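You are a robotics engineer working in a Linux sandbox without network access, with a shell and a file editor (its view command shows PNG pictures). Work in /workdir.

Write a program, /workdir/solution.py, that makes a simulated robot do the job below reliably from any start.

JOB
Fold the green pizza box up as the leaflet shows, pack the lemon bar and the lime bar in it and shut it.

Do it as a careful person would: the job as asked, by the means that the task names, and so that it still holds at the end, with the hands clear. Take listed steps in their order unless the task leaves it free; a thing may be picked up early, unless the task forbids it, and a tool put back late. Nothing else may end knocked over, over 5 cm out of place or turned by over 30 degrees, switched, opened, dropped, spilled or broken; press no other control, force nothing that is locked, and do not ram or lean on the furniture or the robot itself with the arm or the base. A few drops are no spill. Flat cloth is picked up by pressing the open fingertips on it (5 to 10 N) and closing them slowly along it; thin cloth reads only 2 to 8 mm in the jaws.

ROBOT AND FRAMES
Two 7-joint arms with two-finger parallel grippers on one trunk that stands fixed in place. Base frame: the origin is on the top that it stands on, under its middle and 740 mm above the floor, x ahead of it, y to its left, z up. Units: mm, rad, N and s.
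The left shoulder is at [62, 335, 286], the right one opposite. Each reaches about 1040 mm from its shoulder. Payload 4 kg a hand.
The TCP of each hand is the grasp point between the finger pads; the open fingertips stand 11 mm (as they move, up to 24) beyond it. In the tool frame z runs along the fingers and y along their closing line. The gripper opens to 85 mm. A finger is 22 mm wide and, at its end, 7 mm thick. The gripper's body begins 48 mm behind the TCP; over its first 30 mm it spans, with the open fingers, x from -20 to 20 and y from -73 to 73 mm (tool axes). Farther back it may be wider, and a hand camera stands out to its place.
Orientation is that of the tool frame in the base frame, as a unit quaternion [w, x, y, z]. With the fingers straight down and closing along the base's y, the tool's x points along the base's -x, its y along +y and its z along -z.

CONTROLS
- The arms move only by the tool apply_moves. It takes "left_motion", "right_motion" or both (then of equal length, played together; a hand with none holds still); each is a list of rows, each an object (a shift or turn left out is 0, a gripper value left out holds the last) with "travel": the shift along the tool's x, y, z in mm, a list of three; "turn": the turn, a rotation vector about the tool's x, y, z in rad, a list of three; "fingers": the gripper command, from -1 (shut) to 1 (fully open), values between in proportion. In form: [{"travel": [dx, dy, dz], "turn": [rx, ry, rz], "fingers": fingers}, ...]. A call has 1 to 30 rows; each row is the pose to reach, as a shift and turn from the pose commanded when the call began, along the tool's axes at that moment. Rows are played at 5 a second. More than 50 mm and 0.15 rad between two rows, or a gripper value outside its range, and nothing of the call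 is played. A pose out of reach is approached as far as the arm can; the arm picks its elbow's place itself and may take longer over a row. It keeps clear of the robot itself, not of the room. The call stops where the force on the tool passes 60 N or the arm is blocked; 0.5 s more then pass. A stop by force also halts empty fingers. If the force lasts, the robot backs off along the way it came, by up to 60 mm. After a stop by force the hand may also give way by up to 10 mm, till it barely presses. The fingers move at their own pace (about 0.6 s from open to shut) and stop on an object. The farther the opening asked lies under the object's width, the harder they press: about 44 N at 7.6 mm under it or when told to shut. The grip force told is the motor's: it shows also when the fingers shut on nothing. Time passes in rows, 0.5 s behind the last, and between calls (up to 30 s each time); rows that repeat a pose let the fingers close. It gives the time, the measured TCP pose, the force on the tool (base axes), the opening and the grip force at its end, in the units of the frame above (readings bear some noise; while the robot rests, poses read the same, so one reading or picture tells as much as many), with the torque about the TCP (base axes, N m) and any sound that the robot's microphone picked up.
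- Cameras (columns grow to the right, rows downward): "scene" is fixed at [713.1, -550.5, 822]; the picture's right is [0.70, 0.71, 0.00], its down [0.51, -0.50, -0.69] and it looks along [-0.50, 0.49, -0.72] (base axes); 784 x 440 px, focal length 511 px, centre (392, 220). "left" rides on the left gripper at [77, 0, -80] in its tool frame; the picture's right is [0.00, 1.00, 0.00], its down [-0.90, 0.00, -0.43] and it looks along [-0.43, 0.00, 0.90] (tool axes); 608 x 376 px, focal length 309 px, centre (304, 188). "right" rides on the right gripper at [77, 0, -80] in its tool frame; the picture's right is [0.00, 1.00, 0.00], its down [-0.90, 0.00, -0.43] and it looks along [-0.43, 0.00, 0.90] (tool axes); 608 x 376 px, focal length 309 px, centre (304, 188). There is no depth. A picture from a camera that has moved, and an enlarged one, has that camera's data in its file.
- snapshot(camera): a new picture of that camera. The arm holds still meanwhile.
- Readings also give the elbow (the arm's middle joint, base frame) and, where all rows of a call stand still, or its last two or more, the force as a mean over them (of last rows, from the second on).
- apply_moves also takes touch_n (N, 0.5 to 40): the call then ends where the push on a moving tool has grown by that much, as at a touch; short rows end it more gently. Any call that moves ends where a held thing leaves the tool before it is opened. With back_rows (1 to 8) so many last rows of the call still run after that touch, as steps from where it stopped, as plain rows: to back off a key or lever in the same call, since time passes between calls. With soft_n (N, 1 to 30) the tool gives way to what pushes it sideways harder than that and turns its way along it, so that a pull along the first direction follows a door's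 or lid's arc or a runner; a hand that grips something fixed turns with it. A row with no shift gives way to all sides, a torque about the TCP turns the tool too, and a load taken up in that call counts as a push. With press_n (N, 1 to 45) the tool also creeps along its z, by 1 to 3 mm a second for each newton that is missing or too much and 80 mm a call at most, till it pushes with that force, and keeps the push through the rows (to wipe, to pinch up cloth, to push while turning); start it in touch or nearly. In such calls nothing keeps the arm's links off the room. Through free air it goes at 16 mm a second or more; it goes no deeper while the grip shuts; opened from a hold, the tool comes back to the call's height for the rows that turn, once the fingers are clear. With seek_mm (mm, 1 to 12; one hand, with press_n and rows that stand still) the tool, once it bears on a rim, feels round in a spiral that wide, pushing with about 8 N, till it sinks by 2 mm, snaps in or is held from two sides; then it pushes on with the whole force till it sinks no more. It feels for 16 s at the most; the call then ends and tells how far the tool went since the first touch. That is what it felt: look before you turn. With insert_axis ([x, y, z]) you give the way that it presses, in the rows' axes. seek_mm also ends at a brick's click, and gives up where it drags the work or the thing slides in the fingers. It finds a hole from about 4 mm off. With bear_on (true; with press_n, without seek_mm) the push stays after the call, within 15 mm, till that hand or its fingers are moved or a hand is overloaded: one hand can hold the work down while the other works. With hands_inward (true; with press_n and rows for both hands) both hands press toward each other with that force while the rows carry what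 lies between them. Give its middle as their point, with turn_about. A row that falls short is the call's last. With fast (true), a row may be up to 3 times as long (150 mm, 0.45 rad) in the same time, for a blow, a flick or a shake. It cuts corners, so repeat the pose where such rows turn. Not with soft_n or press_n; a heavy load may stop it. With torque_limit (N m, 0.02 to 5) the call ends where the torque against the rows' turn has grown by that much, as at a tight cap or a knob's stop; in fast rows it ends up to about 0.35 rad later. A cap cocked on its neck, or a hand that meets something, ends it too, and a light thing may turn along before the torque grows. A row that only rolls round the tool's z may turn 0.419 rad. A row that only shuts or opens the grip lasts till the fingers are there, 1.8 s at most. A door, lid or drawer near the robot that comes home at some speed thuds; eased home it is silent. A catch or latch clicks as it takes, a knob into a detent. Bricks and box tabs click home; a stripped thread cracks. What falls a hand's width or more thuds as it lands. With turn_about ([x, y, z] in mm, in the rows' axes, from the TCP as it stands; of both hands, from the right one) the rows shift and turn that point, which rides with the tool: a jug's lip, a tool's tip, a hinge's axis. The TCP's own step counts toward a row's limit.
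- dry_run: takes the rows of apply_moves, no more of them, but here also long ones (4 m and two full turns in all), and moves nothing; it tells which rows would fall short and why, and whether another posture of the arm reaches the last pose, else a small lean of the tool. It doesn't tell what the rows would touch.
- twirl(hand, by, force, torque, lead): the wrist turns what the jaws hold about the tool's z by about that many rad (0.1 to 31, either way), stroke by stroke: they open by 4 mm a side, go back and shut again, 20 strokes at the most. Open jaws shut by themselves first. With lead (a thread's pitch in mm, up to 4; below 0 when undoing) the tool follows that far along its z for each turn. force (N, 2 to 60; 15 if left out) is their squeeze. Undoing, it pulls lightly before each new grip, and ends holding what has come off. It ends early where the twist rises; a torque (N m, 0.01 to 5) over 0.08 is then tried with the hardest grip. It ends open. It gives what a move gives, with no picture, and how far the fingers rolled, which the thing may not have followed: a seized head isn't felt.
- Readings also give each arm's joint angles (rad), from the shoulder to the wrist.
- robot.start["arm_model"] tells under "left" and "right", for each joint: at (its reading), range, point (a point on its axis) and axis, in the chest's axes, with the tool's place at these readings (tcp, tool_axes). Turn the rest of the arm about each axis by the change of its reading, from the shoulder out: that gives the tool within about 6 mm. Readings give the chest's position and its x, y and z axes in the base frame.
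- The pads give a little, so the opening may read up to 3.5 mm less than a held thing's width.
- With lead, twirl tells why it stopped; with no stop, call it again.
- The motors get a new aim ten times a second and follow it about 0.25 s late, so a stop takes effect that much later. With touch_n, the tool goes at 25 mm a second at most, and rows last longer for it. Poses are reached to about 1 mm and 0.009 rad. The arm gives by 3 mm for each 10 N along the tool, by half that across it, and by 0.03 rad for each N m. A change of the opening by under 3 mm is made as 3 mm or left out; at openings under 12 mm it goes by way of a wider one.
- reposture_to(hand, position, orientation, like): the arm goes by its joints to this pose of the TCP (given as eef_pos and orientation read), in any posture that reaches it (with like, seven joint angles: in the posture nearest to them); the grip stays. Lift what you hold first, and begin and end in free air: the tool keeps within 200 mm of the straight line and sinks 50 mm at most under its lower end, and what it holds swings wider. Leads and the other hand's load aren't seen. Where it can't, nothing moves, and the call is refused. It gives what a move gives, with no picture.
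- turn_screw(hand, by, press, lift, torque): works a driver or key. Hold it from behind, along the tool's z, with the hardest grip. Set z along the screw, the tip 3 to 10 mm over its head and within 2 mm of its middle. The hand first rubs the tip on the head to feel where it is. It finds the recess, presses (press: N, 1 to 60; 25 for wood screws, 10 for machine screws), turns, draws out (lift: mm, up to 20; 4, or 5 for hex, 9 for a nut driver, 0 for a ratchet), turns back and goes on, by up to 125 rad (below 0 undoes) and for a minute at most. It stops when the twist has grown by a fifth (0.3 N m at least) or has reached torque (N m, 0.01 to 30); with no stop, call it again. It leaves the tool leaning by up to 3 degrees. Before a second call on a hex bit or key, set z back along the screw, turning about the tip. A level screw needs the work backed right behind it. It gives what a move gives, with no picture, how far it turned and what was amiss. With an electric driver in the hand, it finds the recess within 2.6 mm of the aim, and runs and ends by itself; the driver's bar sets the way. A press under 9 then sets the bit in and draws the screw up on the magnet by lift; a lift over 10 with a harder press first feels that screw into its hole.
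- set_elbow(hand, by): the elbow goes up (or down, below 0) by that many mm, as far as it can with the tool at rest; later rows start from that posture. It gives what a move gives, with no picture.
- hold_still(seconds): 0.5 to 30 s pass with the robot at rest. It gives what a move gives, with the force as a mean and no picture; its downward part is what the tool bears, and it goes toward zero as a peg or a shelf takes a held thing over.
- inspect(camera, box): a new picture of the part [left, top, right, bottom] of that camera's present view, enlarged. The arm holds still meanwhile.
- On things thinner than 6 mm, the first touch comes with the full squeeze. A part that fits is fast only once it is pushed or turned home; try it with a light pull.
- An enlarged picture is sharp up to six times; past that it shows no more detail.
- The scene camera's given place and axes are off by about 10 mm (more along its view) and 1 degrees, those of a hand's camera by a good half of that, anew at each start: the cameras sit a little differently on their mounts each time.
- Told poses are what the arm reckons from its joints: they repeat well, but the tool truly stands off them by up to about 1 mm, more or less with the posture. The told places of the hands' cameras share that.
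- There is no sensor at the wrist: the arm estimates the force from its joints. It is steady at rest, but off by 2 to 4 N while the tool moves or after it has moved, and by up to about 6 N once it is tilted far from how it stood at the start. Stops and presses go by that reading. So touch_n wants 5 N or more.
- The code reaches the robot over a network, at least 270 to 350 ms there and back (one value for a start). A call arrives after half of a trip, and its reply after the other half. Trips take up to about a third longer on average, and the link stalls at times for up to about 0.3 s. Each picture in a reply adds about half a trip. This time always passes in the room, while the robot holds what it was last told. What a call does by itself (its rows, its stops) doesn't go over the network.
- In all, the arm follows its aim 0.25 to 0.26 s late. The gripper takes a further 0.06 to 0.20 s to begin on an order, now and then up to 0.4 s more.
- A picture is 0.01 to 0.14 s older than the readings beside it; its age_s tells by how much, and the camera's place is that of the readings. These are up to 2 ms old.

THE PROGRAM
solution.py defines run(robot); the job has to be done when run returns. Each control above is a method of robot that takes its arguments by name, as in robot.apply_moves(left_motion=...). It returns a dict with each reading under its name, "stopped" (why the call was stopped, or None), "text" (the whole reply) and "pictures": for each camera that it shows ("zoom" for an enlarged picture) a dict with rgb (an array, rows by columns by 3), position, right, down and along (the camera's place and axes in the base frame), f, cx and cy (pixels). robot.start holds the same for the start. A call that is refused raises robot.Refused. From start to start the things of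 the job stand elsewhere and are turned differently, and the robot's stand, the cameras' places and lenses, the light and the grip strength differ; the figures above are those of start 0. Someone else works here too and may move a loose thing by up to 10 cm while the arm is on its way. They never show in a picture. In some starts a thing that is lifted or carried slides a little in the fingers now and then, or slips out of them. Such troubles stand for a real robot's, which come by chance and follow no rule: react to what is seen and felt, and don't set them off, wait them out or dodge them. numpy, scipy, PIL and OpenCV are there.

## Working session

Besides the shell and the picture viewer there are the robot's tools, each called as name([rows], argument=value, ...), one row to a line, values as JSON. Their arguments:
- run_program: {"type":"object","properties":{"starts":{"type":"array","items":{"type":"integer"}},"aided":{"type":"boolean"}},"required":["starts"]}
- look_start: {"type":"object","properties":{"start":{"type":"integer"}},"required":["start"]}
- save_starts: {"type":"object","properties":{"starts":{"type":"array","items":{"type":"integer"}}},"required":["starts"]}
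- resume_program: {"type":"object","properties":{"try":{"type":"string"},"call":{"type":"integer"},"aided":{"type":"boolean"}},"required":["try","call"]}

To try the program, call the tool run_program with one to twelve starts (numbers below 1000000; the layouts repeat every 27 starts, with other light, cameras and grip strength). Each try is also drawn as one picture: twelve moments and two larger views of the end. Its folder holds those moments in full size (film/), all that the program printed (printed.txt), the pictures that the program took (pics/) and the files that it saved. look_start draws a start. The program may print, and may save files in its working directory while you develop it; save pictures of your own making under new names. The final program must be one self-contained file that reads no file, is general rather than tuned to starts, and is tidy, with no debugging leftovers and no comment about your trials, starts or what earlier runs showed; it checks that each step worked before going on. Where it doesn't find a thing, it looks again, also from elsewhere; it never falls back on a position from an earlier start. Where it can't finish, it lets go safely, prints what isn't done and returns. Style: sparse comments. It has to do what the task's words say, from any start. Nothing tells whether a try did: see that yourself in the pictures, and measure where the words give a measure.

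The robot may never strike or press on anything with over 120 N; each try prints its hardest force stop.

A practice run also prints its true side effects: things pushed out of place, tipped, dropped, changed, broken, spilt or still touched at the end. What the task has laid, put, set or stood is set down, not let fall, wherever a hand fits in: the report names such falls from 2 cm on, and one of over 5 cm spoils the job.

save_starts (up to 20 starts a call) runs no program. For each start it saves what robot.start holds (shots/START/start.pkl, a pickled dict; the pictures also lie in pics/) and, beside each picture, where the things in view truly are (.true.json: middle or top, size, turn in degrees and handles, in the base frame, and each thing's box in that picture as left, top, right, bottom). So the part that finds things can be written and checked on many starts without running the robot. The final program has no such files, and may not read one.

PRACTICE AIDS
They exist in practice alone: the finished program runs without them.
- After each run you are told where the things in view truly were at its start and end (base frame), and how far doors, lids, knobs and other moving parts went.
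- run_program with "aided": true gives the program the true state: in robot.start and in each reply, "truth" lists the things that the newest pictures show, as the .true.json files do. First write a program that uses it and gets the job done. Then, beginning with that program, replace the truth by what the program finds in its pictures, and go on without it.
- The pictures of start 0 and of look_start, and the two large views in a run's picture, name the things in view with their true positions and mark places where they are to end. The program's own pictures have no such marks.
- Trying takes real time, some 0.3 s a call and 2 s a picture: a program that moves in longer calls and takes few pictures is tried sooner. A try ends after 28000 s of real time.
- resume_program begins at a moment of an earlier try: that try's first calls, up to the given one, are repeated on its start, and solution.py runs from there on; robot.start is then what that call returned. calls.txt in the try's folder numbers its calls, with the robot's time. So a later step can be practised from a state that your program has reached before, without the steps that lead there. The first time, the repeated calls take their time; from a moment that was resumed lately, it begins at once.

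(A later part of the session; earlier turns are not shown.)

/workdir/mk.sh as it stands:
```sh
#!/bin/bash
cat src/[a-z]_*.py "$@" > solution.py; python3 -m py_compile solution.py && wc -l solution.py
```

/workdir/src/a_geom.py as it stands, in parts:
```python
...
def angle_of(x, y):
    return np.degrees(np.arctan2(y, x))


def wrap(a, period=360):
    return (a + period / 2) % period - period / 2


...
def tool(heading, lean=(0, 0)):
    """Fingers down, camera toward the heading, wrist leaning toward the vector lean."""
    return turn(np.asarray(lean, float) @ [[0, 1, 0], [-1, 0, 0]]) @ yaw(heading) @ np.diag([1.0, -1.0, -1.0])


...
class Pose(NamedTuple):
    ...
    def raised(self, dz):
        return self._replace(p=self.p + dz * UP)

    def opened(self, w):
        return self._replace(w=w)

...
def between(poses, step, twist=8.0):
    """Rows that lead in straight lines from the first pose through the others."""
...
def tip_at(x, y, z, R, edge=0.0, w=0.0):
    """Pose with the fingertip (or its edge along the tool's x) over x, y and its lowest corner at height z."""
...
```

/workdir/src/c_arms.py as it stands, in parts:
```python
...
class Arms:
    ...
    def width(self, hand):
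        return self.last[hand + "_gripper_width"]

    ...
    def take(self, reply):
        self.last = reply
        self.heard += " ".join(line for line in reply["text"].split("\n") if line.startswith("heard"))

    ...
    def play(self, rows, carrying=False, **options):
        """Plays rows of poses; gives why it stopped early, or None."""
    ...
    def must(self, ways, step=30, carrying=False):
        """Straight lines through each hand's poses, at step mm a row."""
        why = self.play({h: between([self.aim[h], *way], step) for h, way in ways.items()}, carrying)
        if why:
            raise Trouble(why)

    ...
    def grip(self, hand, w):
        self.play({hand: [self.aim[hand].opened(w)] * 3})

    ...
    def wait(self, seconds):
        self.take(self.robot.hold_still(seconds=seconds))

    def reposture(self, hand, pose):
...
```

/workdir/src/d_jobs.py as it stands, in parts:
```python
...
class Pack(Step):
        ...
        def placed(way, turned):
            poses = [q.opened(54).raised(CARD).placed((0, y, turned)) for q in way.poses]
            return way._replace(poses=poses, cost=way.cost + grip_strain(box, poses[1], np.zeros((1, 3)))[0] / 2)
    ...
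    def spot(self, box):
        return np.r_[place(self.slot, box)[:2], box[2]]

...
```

```bash
cd /workdir && ls -t runs | head -30 | tr '\n' ' '; echo; for f in x_base.py x1.py x2.py x3.py; do echo "== $f"; head -c 1800 $f; done; for d in $(ls -d runs/07[0-4]*); do echo "== $d"; head -c 500 $d/printed.txt; done | head -c 7000
```

```text
077_start13 077_start25 077_start7 077_start17 077_start23 077_start2 077_start12 077_start26 077_start22 077_start19 076_start23 075_start23 074_start23 073_start23 072_start9 072_start8 072_start0 071_start0 071_start8 071_start9 070_start0 070_start9 069_start23 069_start21 069_start0 069_start8 069_start17 069_start9 069_start2 069_start7 
== x_base.py


import types
def rig(robot):
    R = Spy(robot); A = Arms(R); R.snapshot(camera='left'); R.snapshot(camera='right')
    P = Pilot.__new__(Pilot); P.arms = A
    for h in HANDS: A.aim[h] = A.aim[h].opened(0 if A.width(h) < 3 else round(A.width(h)))
    return R, A, P
def pick(step, part, p, heading, lean=None):
    def d(w):
        q = w.poses[1]; hd, ln = stance(q.R)
        return norm(q.p[:2] - p[:2]) + abs(wrap(hd - heading)) + (0 if lean is None else 3 * norm(ln - lean))
    return min(step.parts[part], key=d)
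def experiment(f):
    def run(robot):
        try: f(*rig(robot))
        except Exception: LOG.append(traceback.format_exc()[-400:])
        flush()
    return run
== x1.py

@experiment
def run(R, A, P):
    st = Crease(); spot = TRUTH['spot'].copy()
    hand = Hand(P, 'left', pick(st, 0, np.array([-20, -208]), 90, np.zeros(2)), spot); holder = Hand(P, 'right', pick(st, 1, np.array([-34, 170]), 90, np.array([-10, 0])), spot)
    at = hand.at; E = lambda u, z: at(u - 22, z)
    holder.hold(35)
    hand.go(30, at(115, 15))
    hand.go(10, *[at(108 * cos(a), 80 * sin(a)) for a in (18, 35, 45, 55, 65, 75, 85)], at(1.5, 80))
    hand.go(6, *[at(-1.5 * cos(a) - 28 * sin(a), 52.5 + 28 * cos(a) - 1.5 * sin(a)) for a in range(15, 76, 15)], at(-56, 64))
    for u, z in ((-32, 54), (-22, 49), (-15, 44), (-9, 39), (-4, 34), (0, 30), (3, 28)):
        hand.go(4, E(u, z))
    A.wait(3)
    hand.go(10, E(-20, 28), E(-38, 45))
    hand.go(20, E(-38, 120))
    st = Roll(); hand = Hand(P, 'left', pick(st, 0, np.array([-35, -140]), 180, np.array([0, -30])), TRUTH['spot'].copy()); at = hand.at
    hand.go(30, over(at(70, 43, 30, 50))); A.settle(['left'])
    hand.go(30, at(70, 43, 30, 50))
    hand.go(10, at(30, 41, 30, 48), at(8, 40, 30, 45))
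    for q in (at(7, 40, 25, 39), at(7, 40, 20, 35), at(7, 39, 10, 32), at(6, 33, 0, 26), at(5, 26, 0, 20), at(3, 22, 0, 15)): hand.go(5, q)
    hand.go(4, *[at(0, 20, 0, 7)] * 4)
== x2.py

@experiment
def run(R, A, P):
    def say(t): LOG.append(f"{t}: w {A.width('right'):.1f} f {A.last['right_gripper_force']:.1f} F{np.round(A.force('right'),1)}")
    A.aim['right'] = A.aim['right'].opened(66)
    LOG.append(str([t for t in R.snapshot(camera='right')['truth'] if 'lemon' in t['name']])); LOG.append(str(list(A.last['pictures'])))
    for w in (52, 48, 45, 60, 45, 60, 44, 60, 43, 60, 44, 60, 42, 60, 44, 60, 41, 60, 44, 60):
        A.grip('right', w); say(w)
        if w < 46: A.wait(6); say('  later')
    LOG.append(str(list(A.last['pictures'])))
    LOG.append(str([t for t in R.snapshot(camera='right')['truth'] if 'lemon' in t['name']]))
== x3.py

def run(robot):
    A=Arms(robot); T={t['name']:t for t in robot.start['truth']}; t=T['lemon bar']; spot=np.r_[t['centre'][:2],wrap(t['yaw']-90,180)]
    h='right'; b=angle_of(spot[0]-62,spot[1]+335); spot[2]=b+wrap(spot[2]-b,180)
    q=tip_at(0,0,7,tool(0),w=48).opened(66).placed(spot)
    A.reposture(h,q.raised(220)); A.must({h:[q.raised(30),q]},25)
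    w=46.3 if spot[0]>260 else 46.8 if spot[0]<200 else 45.6
    D=[]
    for k in range(100):
        A.grip(h,51); A.grip(h,w); D.append((A.width(h),A.last[h+'_gripper_force']))
    D=np.array(D).reshape(5,20,2); np.set_printoptions(precision=1,suppress=True)
    print(w,'w min/mean/max',D[...,0].min(1),D[...,0].mean(1),D[...,0].max(1),'F',D[...,1].min(1),D[...,1].mean(1),D[...,1].max(1))
    A.grip(h,70); A.must({h:[q.raised(100).opened(70)]})
== runs/070_start0
fine 60.0/0.0 60.0/0.1 57.3/0.1 57.3/0.0 57.3/0.1 54.0/0.1 54.0/0.1 54.0/0.0
ramp 47.7/0.8! 44.7/1.8 42.9/3.4 45.3/1.2 44.7/2.3! 44.7/1.1 44.4/1.8 44.1/1.6>DENT44.1/1.5 42.9/0.1!>DENT42.9/0.5 38.4/1.0!>DENT38.1/0.9 34.8/3.5 35.7/0.6>DENT35.7/0.1
ramp2 32.1/3.2 32.1/2.9 31.5/1.2!>DENT31.5/1.1 29.7/3.3 29.7/2.7 29.7/2.0 29.1/3.4 29.1/2.1>DENT29.1/1.1 27.3/4.1 25.5/3.6 28.5/8.3! 23.7/0.0!>DENT26.7/1.1
near 25.2/2.2 25.5/3.2! 25.5/2.3 25.2/1.9 25.5/2.8! 25.5/2.3 25.5/1.5 25.2/2.0 25.5/1.5 25.2/2.5 2== runs/070_start9
fine 60.1/0.0 60.1/0.1 57.2/0.1 57.2/0.0 57.2/0.0 54.1/0.0 54.1/0.1 54.1/0.1
near 45.5/0.4! 47.3/1.4! 45.2/0.0!>DENT45.2/0.9 43.9/0.6!>DENT43.9/0.1 40.0/0.8! 39.5/1.6 39.5/1.8! 39.5/1.7 40.8/0.6! 39.5/1.4 38.7/2.0 39.5/1.1
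one 38.5/2.1>DENT38.5/1.5 37.7/3.2 38.0/2.6 37.2/3.5 37.7/2.5! 37.2/2.0 37.2/2.1 37.7/1.0! 37.2/1.1 36.9/1.9 36.4/2.1 37.2/2.0
ramp 37.7/5.4! 37.7/1.0 37.7/1.5 37.7/0.5! 37.2/1.4 35.9/2.5 37.2/1.8>DENT37.2/1.3 35.1/2.9 35.6/3.1 35.9/3.0 35.6/2.4 35.9/1.9
ramp2 35.9/1.7 37.2/0.== runs/071_start0
[F16 52.5/4.5 44.7/3.9* 44.1/2.2 43.5/1.0 43.5/0.7] [F16 51.9/4.7 43.5/6.0 42.9/4.5 42.3/1.0 42.3/1.0] [F15 51.9/3.1 44.1/7.6 43.2/4.8 42.3/0.9 42.3/0.9] 44.4/3.4*,44.1/0.7* 44.7/3.2,44.1/0.4 44.1/6.4,42.3/0.8 42.9/4.6,42.0/1.5 44.4/3.6*,43.5/0.4 44.7/7.8,42.9/0.7 42.0/5.3,41.1/2.3 44.1/4.0*,43.5/0.7 44.4/3.9,43.5/1.2* 44.4/3.5,43.5/1.7 44.4/5.8,43.2/0.7 44.1/6.9,42.9/0.7 43.5/8.8,42.0/1.3
== runs/071_start8
[F12 51.3/2.2 44.8/1.7 44.3/1.9 44.3/1.8 44.3/2.0] [F10 51.6/2.8 44.8/3.0 44.3/2.3 44.3/1.1 44.3/1.2] [F10 51.3/2.3 44.8/1.9* 44.8/1.5 44.3/1.1 44.3/0.9] 45.1/2.6*,44.8/1.1 43.5/2.2*,43.5/1.8 44.0/6.0,42.9/2.3 45.1/2.8,44.3/1.0 44.3/3.3*,43.5/1.1 44.8/1.8,44.3/0.8 45.6/3.2,44.8/1.0* 44.8/4.5,43.5/1.5 45.1/3.9,44.3/1.2 45.9/2.3,43.2/1.7 42.9/4.8,42.1/2.4 44.8/4.1,43.5/1.3 44.0/2.3,43.5/0.7
== runs/071_start9
46.8/0.9^46.3/0.9[[248.0, 161.0, 64.0]] 45.2/1.9* 46.3/0.7 47.3/0.5* 46.3/1.2 46.8/0.8^46.8/0.7[[248.0, 161.0, 62.0]] 46.0/1.0 46.8/1.1 46.8/0.7* 46.0/1.3 45.5/1.3^45.5/1.2[[248.0, 160.0, 64.0]] 45.2/1.8 46.8/0.8 46.0/0.6 46.3/1.1 46.8/1.0*^46.3/0.5[[248.0, 161.0, 65.0]] 43.9/1.7 46.3/1.1 46.8/0.7 46.0/1.6 46.8/0.9^46.3/0.9[[248.0, 160.0, 64.0]] 46.3/0.8*
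== runs/072_start0
46.3 w min/mean/max [44.4 44.7 46.5 46.5 45.9] [46.6 46.7 46.8 46.8 46.7] [47.1 47.7 47.1 47.1 47.1] F [0.2 0.1 0.2 0.1 0.3] [0.8 0.8 0.8 0.8 0.9] [1.9 1.3 1.3 1.4 1.4]
== runs/072_start8
46.8 w min/mean/max [45.6 45.1 45.1 45.1 45.6] [46.8 46.4 46.5 46.6 46.6] [48.3 47.2 47.5 47.2 47.5] F [0.1 0.1 0.4 0.  0. ] [1.  1.1 1.1 1.1 0.9] [1.7 1.6 1.6 2.  1.6]
== runs/072_start9
45.6 w min/mean/max [44.7 44.5 44.5 44.7 44.5] [45.6 45.5 45.5 45.7 45.8] [46.3 46.3 46.3 46.3 46.3] F [0.1 0.2 0.5 0.1 0. ] [1.1 1.  1.  0.9 0.9] [2.1 2.2 1.8 1.5 3.1]
== runs/073_start23
step) for h, way in ways.items()}, carrying)
  File "solution.py", line 725, in play
    done = int(row.group(1)) if row else min(30, len(rows[h]))
                                                          ^
UnboundLocalError: cannot access local variable 'h' where it is not associated with a value

== runs/074_start23
Stopped: rolling the front wall over does not work
Not done: rolling the front wall over, locking the front wall, folding up a wing, folding up a flap, raising the back wall, packing the bars, bringing the lid down, shutting the lid
```

```bash
cd /workdir && ls runs/071_start0 runs/077_start12 | head -40; for r in 070_start0 071_start0 071_start9; do echo "== $r"; [ -f runs/$r/solution.py ] && tail -32 runs/$r/solution.py | head -c 2600; done; cat runs/070_start0/printed.txt | head -c 1500
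```

```text
runs/071_start0:
calls.txt
film
film.png
pics
printed.txt
solution.py

runs/077_start12:
calls.txt
film
film.png
log.txt
pics
printed.txt
room.pkl
shots.pkl
solution.py
== 070_start0
        print("Not done:", ", ".join(dict.fromkeys(step.name for stage in job.order for step in stage if step in job.left)))
    else:
        print("The box is folded, holds both bars and is shut.")

def run(robot):
    A=Arms(robot); T={t['name']:t for t in robot.start['truth']}; t=T['lemon bar']; spot=np.r_[t['centre'][:2],wrap(t['yaw']-90,180)]
    h='right'; b=angle_of(spot[0]-62,spot[1]+335); spot[2]=b+wrap(spot[2]-b,180)
    q=BAR_GRIPS[0].at.placed(spot)
    A.reposture(h,q.raised(220)); A.must({h:[q.raised(30),q]},25)
    def st(): return f"{A.width(h):.1f}/{A.last[h+'_gripper_force']:.1f}"
    def rows(ws,dz=0):
        r=robot.apply_moves(right_motion=[{'travel':[0,0,dz*(i%2)*(i<len(ws)-2)],'fingers':w/42.5-1} for i,w in enumerate(ws)]); A.take(r)
        return st()+('!' if r['stopped'] else '')
    c=48.5
    def cyc(name,f,n):
        nonlocal c
        o=[]
        for k in range(n):
            rows([c+7]*2); o.append(f(c)); A.wait(.5); F=A.last[h+'_gripper_force']; new=A.width(h)+F/.6
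            if new<c-1.6: o[-1]+='>DENT'+st(); c=new if F>.5 else c-4
            if c<25: break
        print(name,' '.join(o),flush=True)
    ramp=lambda c:rows(list(np.linspace(c+3,c-4.5,16))+[c-4.5]*2)
    ramp2=lambda c:rows(list(np.linspace(c+3,c-4.5,16))+[c-4.5]*2,.3)
    one=lambda c:rows([c-4.5]*3)
    near=lambda c:(rows([c+.8]*3),rows([c-3.5]*3))[1]
    steps=lambda c:','.join([rows([c+d]*3) for d in (2.5,-.5,-3.5,-6.5)][1:])
    print('fine',' '.join(rows([w]*3) for w in (60,59,58,57,56,55,54,53)))
    S=[('ramp',ramp,12),('ramp2',ramp2,12),('near',near,12),('one',one,12),('steps',steps,10)]
    if spot[0]<260: S=S[2:4]+S[:2]+S[4:]
    for s in S: cyc(*s)
    rows([70]*2); A.must({h:[q.raised(100)]})
== 071_start0
    if job.left:
        print("Not done:", ", ".join(dict.fromkeys(step.name for stage in job.order for step in stage if step in job.left)))
    else:
        print("The box is folded, holds both bars and is shut.")

def run(robot):
    A=Arms(robot); T={t['name']:t for t in robot.start['truth']}; t=T['lemon bar']; spot=np.r_[t['centre'][:2],wrap(t['yaw']-90,180)]
    h='right'; b=angle_of(spot[0]-62,spot[1]+335); spot[2]=b+wrap(spot[2]-b,180)
    q=tip_at(0,0,0,tool(0),w=48).opened(66).placed(spot)
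    A.reposture(h,q.raised(220)); A.must({h:[q.raised(30),q.raised(5)]},25)
    def st(r=None): return f"{A.width(h):.1f}/{A.last[h+'_gripper_force']:.1f}"+('!' if A.last['stopped'] else '')
    def go(poses): 
        n=len(A.heard); s=[]; take=A.take
        def tk(r): take(r); s.append(bool(r['stopped']))
        A.take=tk; A.play({h:poses}); A.take=take; return st()+'*'*sum(s)
    o=[]
    if spot[0]>260 or spot[0]<200:
        D=11 if spot[0]>260 else 7; w0,w1=(51,43.5) if D==11 else (50,44.5)
        for k in range(16):
            go([q.raised(4).opened(w0)]*2)
            a=go([q.raised(z).opened(w0) for z in np.linspace(2,-D,5)]); F=A.force(h)[2]
            b=go([q.raised(-D).opened(w1)]*3)
            c=go([q.raised(z).opened(w1) for z in np.linspace(-D,-D/2,6)])
            d=go([q.raised(z).opened(w1) for z in np.linspace(-D/2,2,8)])
            e=go([q.raised(z).opened(w1) for z in (8,14,8,4)])
            o.append(f'[F{F:.0f} {a} {b} {c} {d} {e}]' if k<3 else f'{b},{d}')
    else:
        for k in range(22):
            go([q.raised(5).opened(52)]*2); a=go([q.raised(5).opened(46.3)]*3)
            if k%5==0: A.must({h:[q.raised(60).opened(46.3)]},40); A.must({h:[q.raised(60).opened(46.3)._replace(p=q.p+[80,0,60]),q.raised(60).opened(46.3)]},48); a+='^'+st()+str([t['centre'] for t in A.last.get('truth',[]) if t['name']=='lemon bar']); A.must({h:[q.raised(5).opened(46.3)]},20)
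            o.append(a)
    print(' '.join(o)); go([q.raised(5).opened(70)]*2); A.must({h:[q.raised(100).opened(70)]})
== 071_start9
    if job.left:
        print("Not done:", ", ".join(dict.fromkeys(step.name for stage in job.order for step in stage if step in job.left)))
    else:
        print("The box is folded, holds both bars and is shut.")

def run(robot):
    A=Arms(robot); T={t['name']:t for t in robot.start['truth']}; t=T['lemon bar']; spot=np.r_[t['centre'][:2],wrap(t['yaw']-90,180)]
    h='right'; b=angle_of(spot[0]-62,spot[1]+335); spot[2]=b+wrap(spot[2]-b,180)
    q=tip_at(0,0,0,tool(0),w=48).opened(66).placed(spot)
    A.reposture(h,q.raised(220)); A.must({h:[q.raised(30),q.raised(5)]},25)
    def st(r=None): return f"{A.width(h):.1f}/{A.last[h+'_gripper_force']:.1f}"+('!' if A.last['stopped'] else '')
    def go(poses): 
        n=len(A.heard); s=[]; take=A.take
        def tk(r): take(r); s.append(bool(r['stopped']))
        A.take=tk; A.play({h:poses}); A.take=take; return st()+'*'*sum(s)
    o=[]
    if spot[0]>260 or spot[0]<200:
        D=11 if spot[0]>260 else 7; w0,w1=(51,43.5) if D==11 else (50,44.5)
        for k in range(16):
            go([q.raised(4).opened(w0)]*2)
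            a=go([q.raised(z).opened(w0) for z in np.linspace(2,-D,5)]); F=A.force(h)[2]
            b=go([q.raised(-D).opened(w1)]*3)
            c=go([q.raised(z).opened(w1) for z in np.linspace(-D,-D/2,6)])
            d=go([q.raised(z).opened(w1) for z in np.linspace(-D/2,2,8)])
            e=go([q.raised(z).opened(w1) for z in (8,14,8,4)])
            o.append(f'[F{F:.0f} {a} {b} {c} {d} {e}]' if k<3 else f'{b},{d}')
    else:
        for k in range(22):
            go([q.raised(5).opened(52)]*2); a=go([q.raised(5).opened(46.3)]*3)
            if k%5==0: A.must({h:[q.raised(60).opened(46.3)]},40); A.must({h:[q.raised(60).opened(46.3)._replace(p=q.p+[80,0,60]),q.raised(60).opened(46.3)]},48); a+='^'+st()+str([t['centre'] for t in A.last.get('truth',[]) if t['name']=='lemon bar']); A.must({h:[q.raised(5).opened(46.3)]},20)
            o.append(a)
    print(' '.join(o)); go([q.raised(5).opened(70)]*2); A.must({h:[q.raised(100).opened(70)]})
fine 60.0/0.0 60.0/0.1 57.3/0.1 57.3/0.0 57.3/0.1 54.0/0.1 54.0/0.1 54.0/0.0
ramp 47.7/0.8! 44.7/1.8 42.9/3.4 45.3/1.2 44.7/2.3! 44.7/1.1 44.4/1.8 44.1/1.6>DENT44.1/1.5 42.9/0.1!>DENT42.9/0.5 38.4/1.0!>DENT38.1/0.9 34.8/3.5 35.7/0.6>DENT35.7/0.1
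ramp2 32.1/3.2 32.1/2.9 31.5/1.2!>DENT31.5/1.1 29.7/3.3 29.7/2.7 29.7/2.0 29.1/3.4 29.1/2.1>DENT29.1/1.1 27.3/4.1 25.5/3.6 28.5/8.3! 23.7/0.0!>DENT26.7/1.1
near 25.2/2.2 25.5/3.2! 25.5/2.3 25.2/1.9 25.5/2.8! 25.5/2.3 25.5/1.5 25.2/2.0 25.5/1.5 25.2/2.5 25.5/1.4 25.2/2.1
one 24.9/2.6 24.9/2.8 24.3/3.7 24.0/4.4 24.9/3.1 24.0/5.1 24.9/2.9 24.3/3.9 24.9/3.4! 24.3/3.7 24.0/4.7 24.3/4.1
steps 28.5/0.0,25.5/0.4!,22.8/3.9 28.5/0.1,25.2/0.0!,22.5/3.2 28.5/0.1,23.7/2.2,22.8/4.7!>DENT22.5/1.5 24.3/0.8,21.9/2.3,19.5/7.2 24.3/0.1,21.9/2.3,20.1/6.7 24.3/0.1,21.9/1.9,20.1/7.0 24.3/0.1,21.9/2.0,20.1/6.6 24.3/0.2,21.9/1.9,20.1/6.7 24.3/0.0,21.9/2.7,19.5/7.2 24.3/0.1,21.9/1.8,20.1/6.8
```

```bash
cd /workdir && for s in 13 25 26 2 23 7 12 17; do echo "== $s"; grep -A14 '^CARRY' runs/077_start$s/log.txt | grep -E 'w4[0-9]/' | sed -E 's/^ +#([0-9]+) [0-9]+s apply//; s/F\([^)]*\)//g; s/p\([^)]*\)//g; s/stopped in row.*left the tool/!/; s/T:.*//; s/\|[lr] //g; s/ +/ /g' | tr '\n' ' ' | head -c 900; echo; done
```

```text
== 13
 |r*3 w47/1   |r*2 w47/0   |r*9 w47/1   |r*1 w47/1   |r*4 w47/2   |r*3 w47/1   |r*2 w46/1   |r*26 w46/0 !; the commanded pose is now the measured one  |r*1 w46/1   |r*1 w46/1   |r*4 w47/2   |r*1 w47/1   |r*2 w47/1   |r*11 w47/1   |r*3 w48/0 !; the commanded pose is now the measured one  |r*1 w47/0   |r*3 w47/1 !; the commanded pose is now the measured one  |r*1 w46/1   |r*2 w46/1  
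== 25
 |r*3 w44/3   |r*2 w44/2   |r*6 w44/2   |r*1 w44/2   |r*4 w44/2   |r*3 w46/0   |r*3 w47/2   |r*2 w47/0   |r*5 w47/1   |r*1 w47/0   |r*4 w47/2   |r*3 w46/0   |r*3 w47/1   |r*2 w47/0   |r*13 w47/1 !; the commanded pose is now the measured one   |r*3 w46/2   |r*2 w46/2   |r*15 w46/1 !; the commanded pose is now the measured one  |r*2 w46/1   |r*3 w47/0   |r*3 w47/1   |r*2 w47/1   |r*3 w47/2 !; the commanded pose is now the measured one  |r*1 w47/1   |r*2 w47/0   |r*17 w47/1   |r*4 w47/1   |r*4 w47/2  
== 26
 |r*3 w47/1   |r*2 w47/1   |r*10 w46/0   |r*1 w46/1   |r*4 w47/1   |r*3 w47/1   |r*2 w47/0   |r*17 w47/1   |r*4 w47/1   |r*4 w47/2   |r*3 w47/2   |r*2 w46/1   |r*22 w46/1   |r*4 w46/1   |r*4 w46/1  
== 2
 |l*3 w46/1   |l*2 w46/0   |l*20 w46/0 !; the commanded pose is now the measured one  |l*3 w46/1   |l*2 w46/1   |l*24 w46/1   |l*4 w46/1   |l*4 w46/1   |l*3 w47/1   |l*2 w46/1   |l*15 w46/0   |l*4 w47/0   |l*4 w47/1  
== 23
 |l*3 w46/1   |l*2 w46/1   |l*20 w46/1   |l*4 w46/0   |l*3 w47/1   |l*2 w47/1   |l*18 w47/1   |l*4 w47/0   |l*4 w47/1  
== 7
 |r*3 w46/1   |r*2 w46/1   |r*18 w46/1   |r*1 w46/1   |r*4 w46/1   |r*3 w46/1   |r*2 w46/1   |l*6 w0/29 |r*6 w46/1   |l*5 w0/29 |r*5 w46/1   |r*1 w46/1   |r*4 w46/1   |r*3 w46/2   |r*2 w46/1   |r*9 w46/1   |r*4 w46/1   |r*4 w46/1  
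== 12
 |r*3 w47/1   |r*2 w46/0   |r*20 w46/1   |r*4 w46/1   |r*4 w47/1 !; the commanded pose is now the measured one  |r*3 w47/0 !; the commanded pose is now the measured one  |r*1 w47/1   |r*2 w47/1   |r*17 w46/0  
== 17
 |l*3 w47/1   |l*2 w47/1   |l*23 w47/0 !; the commanded pose is now the measured one   |l*5 w47/1   |l*3 w47/1   |l*2 w47/1   |l*6 w47/1   |l*1 w46/0   |l*4 w46/0 stopped in row 2 (left hand): the force on the tool changed by as much as was asked; the commanded pose now lies on the row's line, as far along as th  |l*3 w47/1   |l*2 w47/1   |l*17 w47/1 !; the commanded pose is now the measured one   |l*3 w47/1   |l*1 w47/1   |l*3 w47/0 !; the commanded pose is now the measured one  |l*1 w47/1   |l*2 w47/1   |l*30 w46/0   |l*5 w46/0   |l*8 w46/0 |r*8 w0/18   |r*3 w47/1   |r*2 w46/1   |r*7 w46/1 !; the commanded pose is now the measured one   |r*1 w46/1   |r*1 w46/1   |l*3 w47/1   |l*2 w47/0   |l*20 w46/0  
```

```bash
cd /workdir && cat > x4.py <<'E'

def run(robot):
    A=Arms(robot); T={t['name']:t for t in robot.start['truth']}; t=T['lemon bar']; spot=np.r_[t['centre'][:2],wrap(t['yaw']-90,180)]
    h='right'; b=angle_of(spot[0]-62,spot[1]+335); spot[2]=b+wrap(spot[2]-b,180)
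    print({k:v for k,v in t.items() if k not in('name','box')})
    q=tip_at(0,0,5,tool(0),w=46).opened(66).placed(spot)
    A.reposture(h,q.raised(220)); A.must({h:[q.raised(30),q]},25)
    def rd(n=10):
        D=[]
        for k in range(n): A.wait(.5); D.append((A.width(h),A.last[h+'_gripper_force']))
        D=np.array(D); return f'w{D[:,0].mean():.1f}±{D[:,0].std():.1f} f{D[:,1].mean():.1f}±{D[:,1].std():.1f}'
    def truth():
        r=robot.snapshot(camera=h); return [t for t in r['truth'] if t['name']=='lemon bar'][0]
    for z,lean in ((5,(0,0)),(0.5,(0,0)),(10,(0,0)),(14,(0,0)),(1,(25,0)),(1,(45,0)),(6,(45,0)),(3,(0,5))):
        q=tip_at(0,0,z,tool(0,lean),w=46).opened(60).placed(spot)
        A.must({h:[A.aim[h].raised(20),q.raised(20),q]},20); A.grip(h,51); A.grip(h,46); a=rd()
        A.play({h:between([A.aim[h],A.aim[h].raised(12)],6)}); z0=truth()['centre'][2]; b=rd(); t=truth(); z1=t['centre'][2]
        A.play({h:between([A.aim[h],q.opened(46)],6)}); A.grip(h,60); t=truth(); spot=np.r_[t['centre'][:2],spot[2]+wrap(t['yaw']-90-spot[2],180)]
        print(z,lean,a,'| air',b,z0,z1,flush=True)
    A.must({h:[A.aim[h].raised(100).opened(70)]})
E
./mk.sh x4.py
```

```text
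2008 solution.py
```

run_program(starts=[0], aided=true)

```text
start 0: the program crashed; ended at 204 s after 149 calls; force stops 0; side effects: none; picture: runs/078_start0/film.png
truly, at the start (base frame, mm): green pizza box middle [149.0, -112.0, 2.0], turned -168.0 degrees; lemon bar middle [288.0, 205.0, 10.0], turned -160.0 degrees; green pizza box inside top [150.0, -113.0, 3.0], turned -168.0 degrees; lime bar middle [45.0, 204.0, 10.0], turned -53.0 degrees; green pizza box left side middle [249.0, -91.0, 2.0], turned to -0.0 degrees (shut 90.0, open 0.0); green pizza box left back ear middle [271.0, -195.0, 2.0], turned to 0.0 degrees (shut 90.0, open 0.0); green pizza box left front ear middle [228.0, 14.0, 2.0], turned to -0.0 degrees (shut 90.0, open 0.0); green pizza box left lid wing middle [282.0, -301.0, 2.0], turned to 0.0 degrees (shut 90.0, open 0.0); green pizza box back wall middle [171.0, -217.0, 2.0], turned to -0.0 degrees (shut 90.0, open 0.0); green pizza box front wall middle [128.0, -6.0, 2.0], turned to -0.0 degrees (shut 90.0, open 0.0); green pizza box wall top middle [122.0, 22.0, 2.0], turned to -0.0 degrees (shut 90.0, open 0.0); green pizza box inner wall middle [116.0, 50.0, 2.0], turned to 0.0 degrees (shut 90.0, open 0.0); green pizza box lid middle [192.0, -317.0, 2.0], turned to 0.0 degrees (shut 90.0, open 0.0); green lolly mould middle [590.0, 784.0, 39.0], turned 0.0 degrees
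truly, at the end (base frame, mm): green pizza box middle [149.0, -112.0, 2.0], turned -168.0 degrees; lemon bar middle [290.0, 205.0, 10.0], turned -160.0 degrees; green pizza box inside top [150.0, -113.0, 3.0], turned -168.0 degrees; lime bar middle [45.0, 204.0, 10.0], turned -53.0 degrees; green pizza box left front ear middle [228.0, 14.0, 2.0], turned to -0.0 degrees (shut 90.0, open 0.0); green pizza box inner wall middle [116.0, 50.0, 2.0], turned to 0.0 degrees (shut 90.0, open 0.0); green pizza box wall top middle [122.0, 22.0, 2.0], turned to -0.0 degrees (shut 90.0, open 0.0); green pizza box front wall middle [128.0, -6.0, 2.0], turned to -0.0 degrees (shut 90.0, open 0.0); green pizza box left side middle [249.0, -91.0, 2.0], turned to -0.0 degrees (shut 90.0, open 0.0); green pizza box right front ear middle [28.0, -27.0, 2.0], turned to -0.0 degrees (shut 90.0, open 0.0); green pizza box left back ear middle [271.0, -195.0, 2.0], turned to 0.0 degrees (shut 90.0, open 0.0); green pizza box right side middle [49.0, -132.0, 2.0], turned to -0.0 degrees (shut 90.0, open 0.0); green lolly mould middle [590.0, 784.0, 39.0], turned 0.0 degrees
truly, parts that move: green pizza box left side turns from 90 (shut) to 0 (open) degrees: -0 at the start, -0 to -0 on the way, -0 at the end; green pizza box left back ear turns from 90 (shut) to 0 (open) degrees: 0 at the start, 0 to 0 on the way, 0 at the end; green pizza box left front ear turns from 90 (shut) to 0 (open) degrees: -0 at the start, -0 to -0 on the way, -0 at the end; green pizza box left lid wing turns from 90 (shut) to 0 (open) degrees: 0 at the start, 0 to 0 on the way, 0 at the end; green pizza box back wall turns from 90 (shut) to 0 (open) degrees: -0 at the start, -0 to -0 on the way, -0 at the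 end; green pizza box front wall turns from 90 (shut) to 0 (open) degrees: -0 at the start, -0 to -0 on the way, -0 at the end; green pizza box wall top turns from 90 (shut) to 0 (open) degrees: -0 at the start, -0 to -0 on the way, -0 at the end; green pizza box inner wall turns from 90 (shut) to 0 (open) degrees: 0 at the start, 0 to 0 on the way, 0 at the end
{'centre': [288.0, 205.0, 10.0], 'size': [49.0, 109.0, 19.0], 'yaw': -160.0, 'tilt': 0, 'foot_top_z': [0.0, 19.0]}
5 (0, 0) w46.5±0.0 f1.1±0.4 | air w46.5±0.0 f0.7±0.4 21.0 21.0
0.5 (0, 0) w46.8±0.1 f0.5±0.3 | air w46.7±0.1 f0.7±0.3 17.0 10.0
10 (0, 0) w44.4±0.0 f1.4±0.4 | air w44.4±0.0 f0.9±0.2 21.0 21.0
14 (0, 0) w44.7±0.0 f1.3±0.3 | air w47.1±0.0 f0.0±0.0 10.0 10.0
1 (25, 0) w44.7±0.0 f1.0±0.3 | air w44.4±0.0 f0.9±0.3 21.0 21.0
Traceback (most recent call last):
  File "solution.py", line 2004, in run
    A.must({h:[A.aim[h].raised(20),q.raised(20),q]},20); A.grip(h,51); A.grip(h,46); a=rd()
    ~~~~~~^^^^^^^^^^^^^^^^^^^^^^^^^^^^^^^^^^^^^^^^^^^^^
  File "solution.py", line 744, in must
    why = self.play({h: between([self.aim[h], *way], step) for h, way in ways.items()}, carrying)
  File "solution.py", line 729, in play
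    raise Trouble("a pose was out of reach")
<run_path>.Trouble: a pose was out of reach
```

```bash
cd /workdir && grep -A12 'def squeeze' runs/069_start0/solution.py; for s in 0 9 8 21; do echo "== $s"; grep -A24 '^CARRY' runs/069_start$s/log.txt | grep -E 'w[345][0-9]/|CARRY' | sed -E 's/^ +#([0-9]+) [0-9]+s apply//; s/F\([^)]*\)//g; s/p\([^)]*\)//g; s/stopped in row.*left the tool.*/!/; s/T:.*//; s/\|[lr] //g; s/\|[lr]\*[0-9]+//g; s/(CARRY [a-z]+).*/\n\1/; s/ +/ /g' | tr '\n' ' ' | sed 's/CARRY/\n/g' | head -c 1200; echo; done; cat runs/071_start0/printed.txt
```

```text
    def squeeze(self, hand, force, widths):
        """Closes on something soft in small steps, since a fast finger dents it; tells whether it is held."""
        for w in widths:
            self.grip(hand, w)
            if self.holds(hand, force):
                return True
        return False

    def holds(self, hand, force):
        return self.last[hand + "_gripper_force"] > force

    def bear_on(self, hand, force):
        down = (-UP @ self.aim[hand].R).tolist()
--
    def squeezers(self, sx):
        for heading, out, lean in itertools.product((0, 180), (12, 4), (0, -10, 10)):
            def at(x, back, lid, ahead=0, R=tool(heading, (out, lean)), edge=-11 * cos(heading)):
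                y, z = lid_point(back, lid, 122, 24)
                return Pose(np.array([x, y - ahead, z]) - R @ [edge, 0, tip_reach(0)], R).mirrored(sx)
            poses = [at(110, 40, 0).raised(55), at(110, 40, 0), at(66, 40, 0), at(66, 90, 20), at(66, 90, 76, 12), at(95, 90, 76, 12)]
            yield Way(poses, at, (lean / 12) ** 2 + (12 - out) / 12)

    def perform(self, angles, attempt, *hands):
        def both(step, *course):
            hands[0].together(hands[1], step, *([hand.at(*point) for point in course] for hand in hands))

        back, lid = angles["back"], angles.get("lid", 0)
== 0
 
 lemon  w55/0   w51/0   w48/1   w45/2   w43/4   w43/3   w43/3   w43/3   w43/3 !  w55/0   w55/0   
 lemon  w56/0   w52/0   w49/1   w45/2   w42/4   w42/4   w42/4   w42/4   w42/4   w54/0   w54/0   
 lime  w55/0   w51/0   w48/0   w45/2   w42/3   w42/3   w42/3 !  w42/3   w42/3   w42/4 stopped in row 4 (right hand): the force on the tool changed by as much as was asked; the commanded pose now lies on the row's line, as far along as t  w54/0   w54/0   
 lime  w55/0   w51/0   w48/1   w45/2   w43/0 !  w42/1   w39/3   w54/0   w54/0   
 lime  w55/0   w51/0   w48/0   w45/0   w42/1   w39/3   w39/3   w39/3   w39/3   w39/3   w54/0   w54/0  
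== 9
 
 lemon  w55/0   w51/0   w48/1   w44/2   w43/3   w43/2   w43/2   w43/2   w43/2   w43/3   w54/0   w54/0   
 lime  w55/0   w51/0   w48/1   w46/0 !  w46/1   w43/0 !  w43/0   w39/4   w39/4   w39/4   w39/4   w39/3   w54/0   w54/0  
== 8
 
 lemon  w55/0   w51/0   w48/1   w45/2   w42/4   w42/3   w42/3   w42/4   w42/3   w54/0   w54/0   
 lime  w55/0   w51/0   w48/1   w45/2   w42/4   w42/3   w42/3   w42/3   w42/3   w54/0   w54/0  
== 21
 
 lemon  w55/0   w51/0   w48/0   w44/2   w42/4   w42/3   w42/4 !  w42/3   w42/3   w42/3 stopped in row 4 (left hand): the force on the tool changed by as much as was asked; the commanded pose now lies on the row's line, as far along as th  w54/0   w54/0   
 lemon  w55/0   w51/0   w48/0   w44/2   w42/4   w42/4   w42/4   w42/4   w42/4   w42/4 stopped in row 4 (left hand): the force on the tool changed by as much as was asked; the commanded pose now lies on the row's line, as far along as th  w54/0   w54/0   
 lime  w56/0   w52/0   w49/0   w44/3   w41/6   w41/5   w41/5 w0/32   w41/6 w0/32   w41/5   w41/5 stopped in row 4 (left hand): the force on the tool changed by as much as was asked; the commanded pose now lies on the row's line, as far along as th  w54/0   w54/0  
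[F16 52.5/4.5 44.7/3.9* 44.1/2.2 43.5/1.0 43.5/0.7] [F16 51.9/4.7 43.5/6.0 42.9/4.5 42.3/1.0 42.3/1.0] [F15 51.9/3.1 44.1/7.6 43.2/4.8 42.3/0.9 42.3/0.9] 44.4/3.4*,44.1/0.7* 44.7/3.2,44.1/0.4 44.1/6.4,42.3/0.8 42.9/4.6,42.0/1.5 44.4/3.6*,43.5/0.4 44.7/7.8,42.9/0.7 42.0/5.3,41.1/2.3 44.1/4.0*,43.5/0.7 44.4/3.9,43.5/1.2* 44.4/3.5,43.5/1.7 44.4/5.8,43.2/0.7 44.1/6.9,42.9/0.7 43.5/8.8,42.0/1.3
```

```bash
cd /workdir && cat > x5.py <<'E'

def run(robot):
    A=Arms(robot); h='right'
    C={'A':((52,),5,0),'B':((52,49),5,0),'C':((52,),10,0),'D':((52,),1,20),'E':((52,47.5),5,0),'F':((60,),5,0)}
    for name in ('lemon bar','lime bar'):
        def where():
            t=[t for t in robot.snapshot(camera=h)['truth']+robot.snapshot(camera='scene')['truth'] if t['name']==name][0]
            spot=np.r_[t['centre'][:2],wrap(t['yaw']-90,180)]; b=angle_of(spot[0]-62,spot[1]+335); spot[2]=b+wrap(spot[2]-b,180); return spot
        spot=where(); q=tip_at(0,0,5,tool(0),w=46).opened(66)
        A.reposture(h,q.placed(spot).raised(200)); spot=where(); A.must({h:[q.placed(spot).raised(60)]},25); spot=where(); A.must({h:[q.placed(spot).raised(30),q.placed(spot)]},25)
        H=[]; dent=None
        for k in range(150):
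            c='ABCDEF'[k%6]; ws,z,lean=C[c]; target=44.5 if k<72 else 43.5
            p=tip_at(0,0,z,tool(0,(lean,0)),w=46).placed(spot)
            rows=[A.aim[h].opened(60)]+between([A.aim[h].opened(60),p.opened(60)],10)+[p.opened(w) for w in ws for _ in (0,1)]
            A.play({h:rows}); n=[0]; take=A.take
            def tk(r): take(r); n[0]+=bool(r['stopped'])
            A.take=tk; A.play({h:[p.opened(target)]*3}); A.take=take
            H.append((c,A.width(h),A.last[h+'_gripper_force'],n[0]))
            if k>3 and all(x[2]<0.8 for x in H[-3:]): dent=k; break
        S=lambda X:' '.join(f'{c}{np.mean([x[1] for x in X if x[0]==c]):.1f}/{np.mean([x[2] for x in X if x[0]==c]):.1f}'+'!'*sum(x[3] for x in X if x[0]==c) for c in C if any(x[0]==c for x in X))
        print(name[:4],'dent',dent,S(H[:72][:-3]),'|',S(H[72:-3]),'| last',' '.join(f'{c}{w:.0f}/{f:.1f}'+'!'*n for c,w,f,n in H[-7:]) if dent else '',flush=True)
        A.grip(h,66); A.must({h:[A.aim[h].raised(200)]})
E
./mk.sh x5.py
```

```text
2011 solution.py
```

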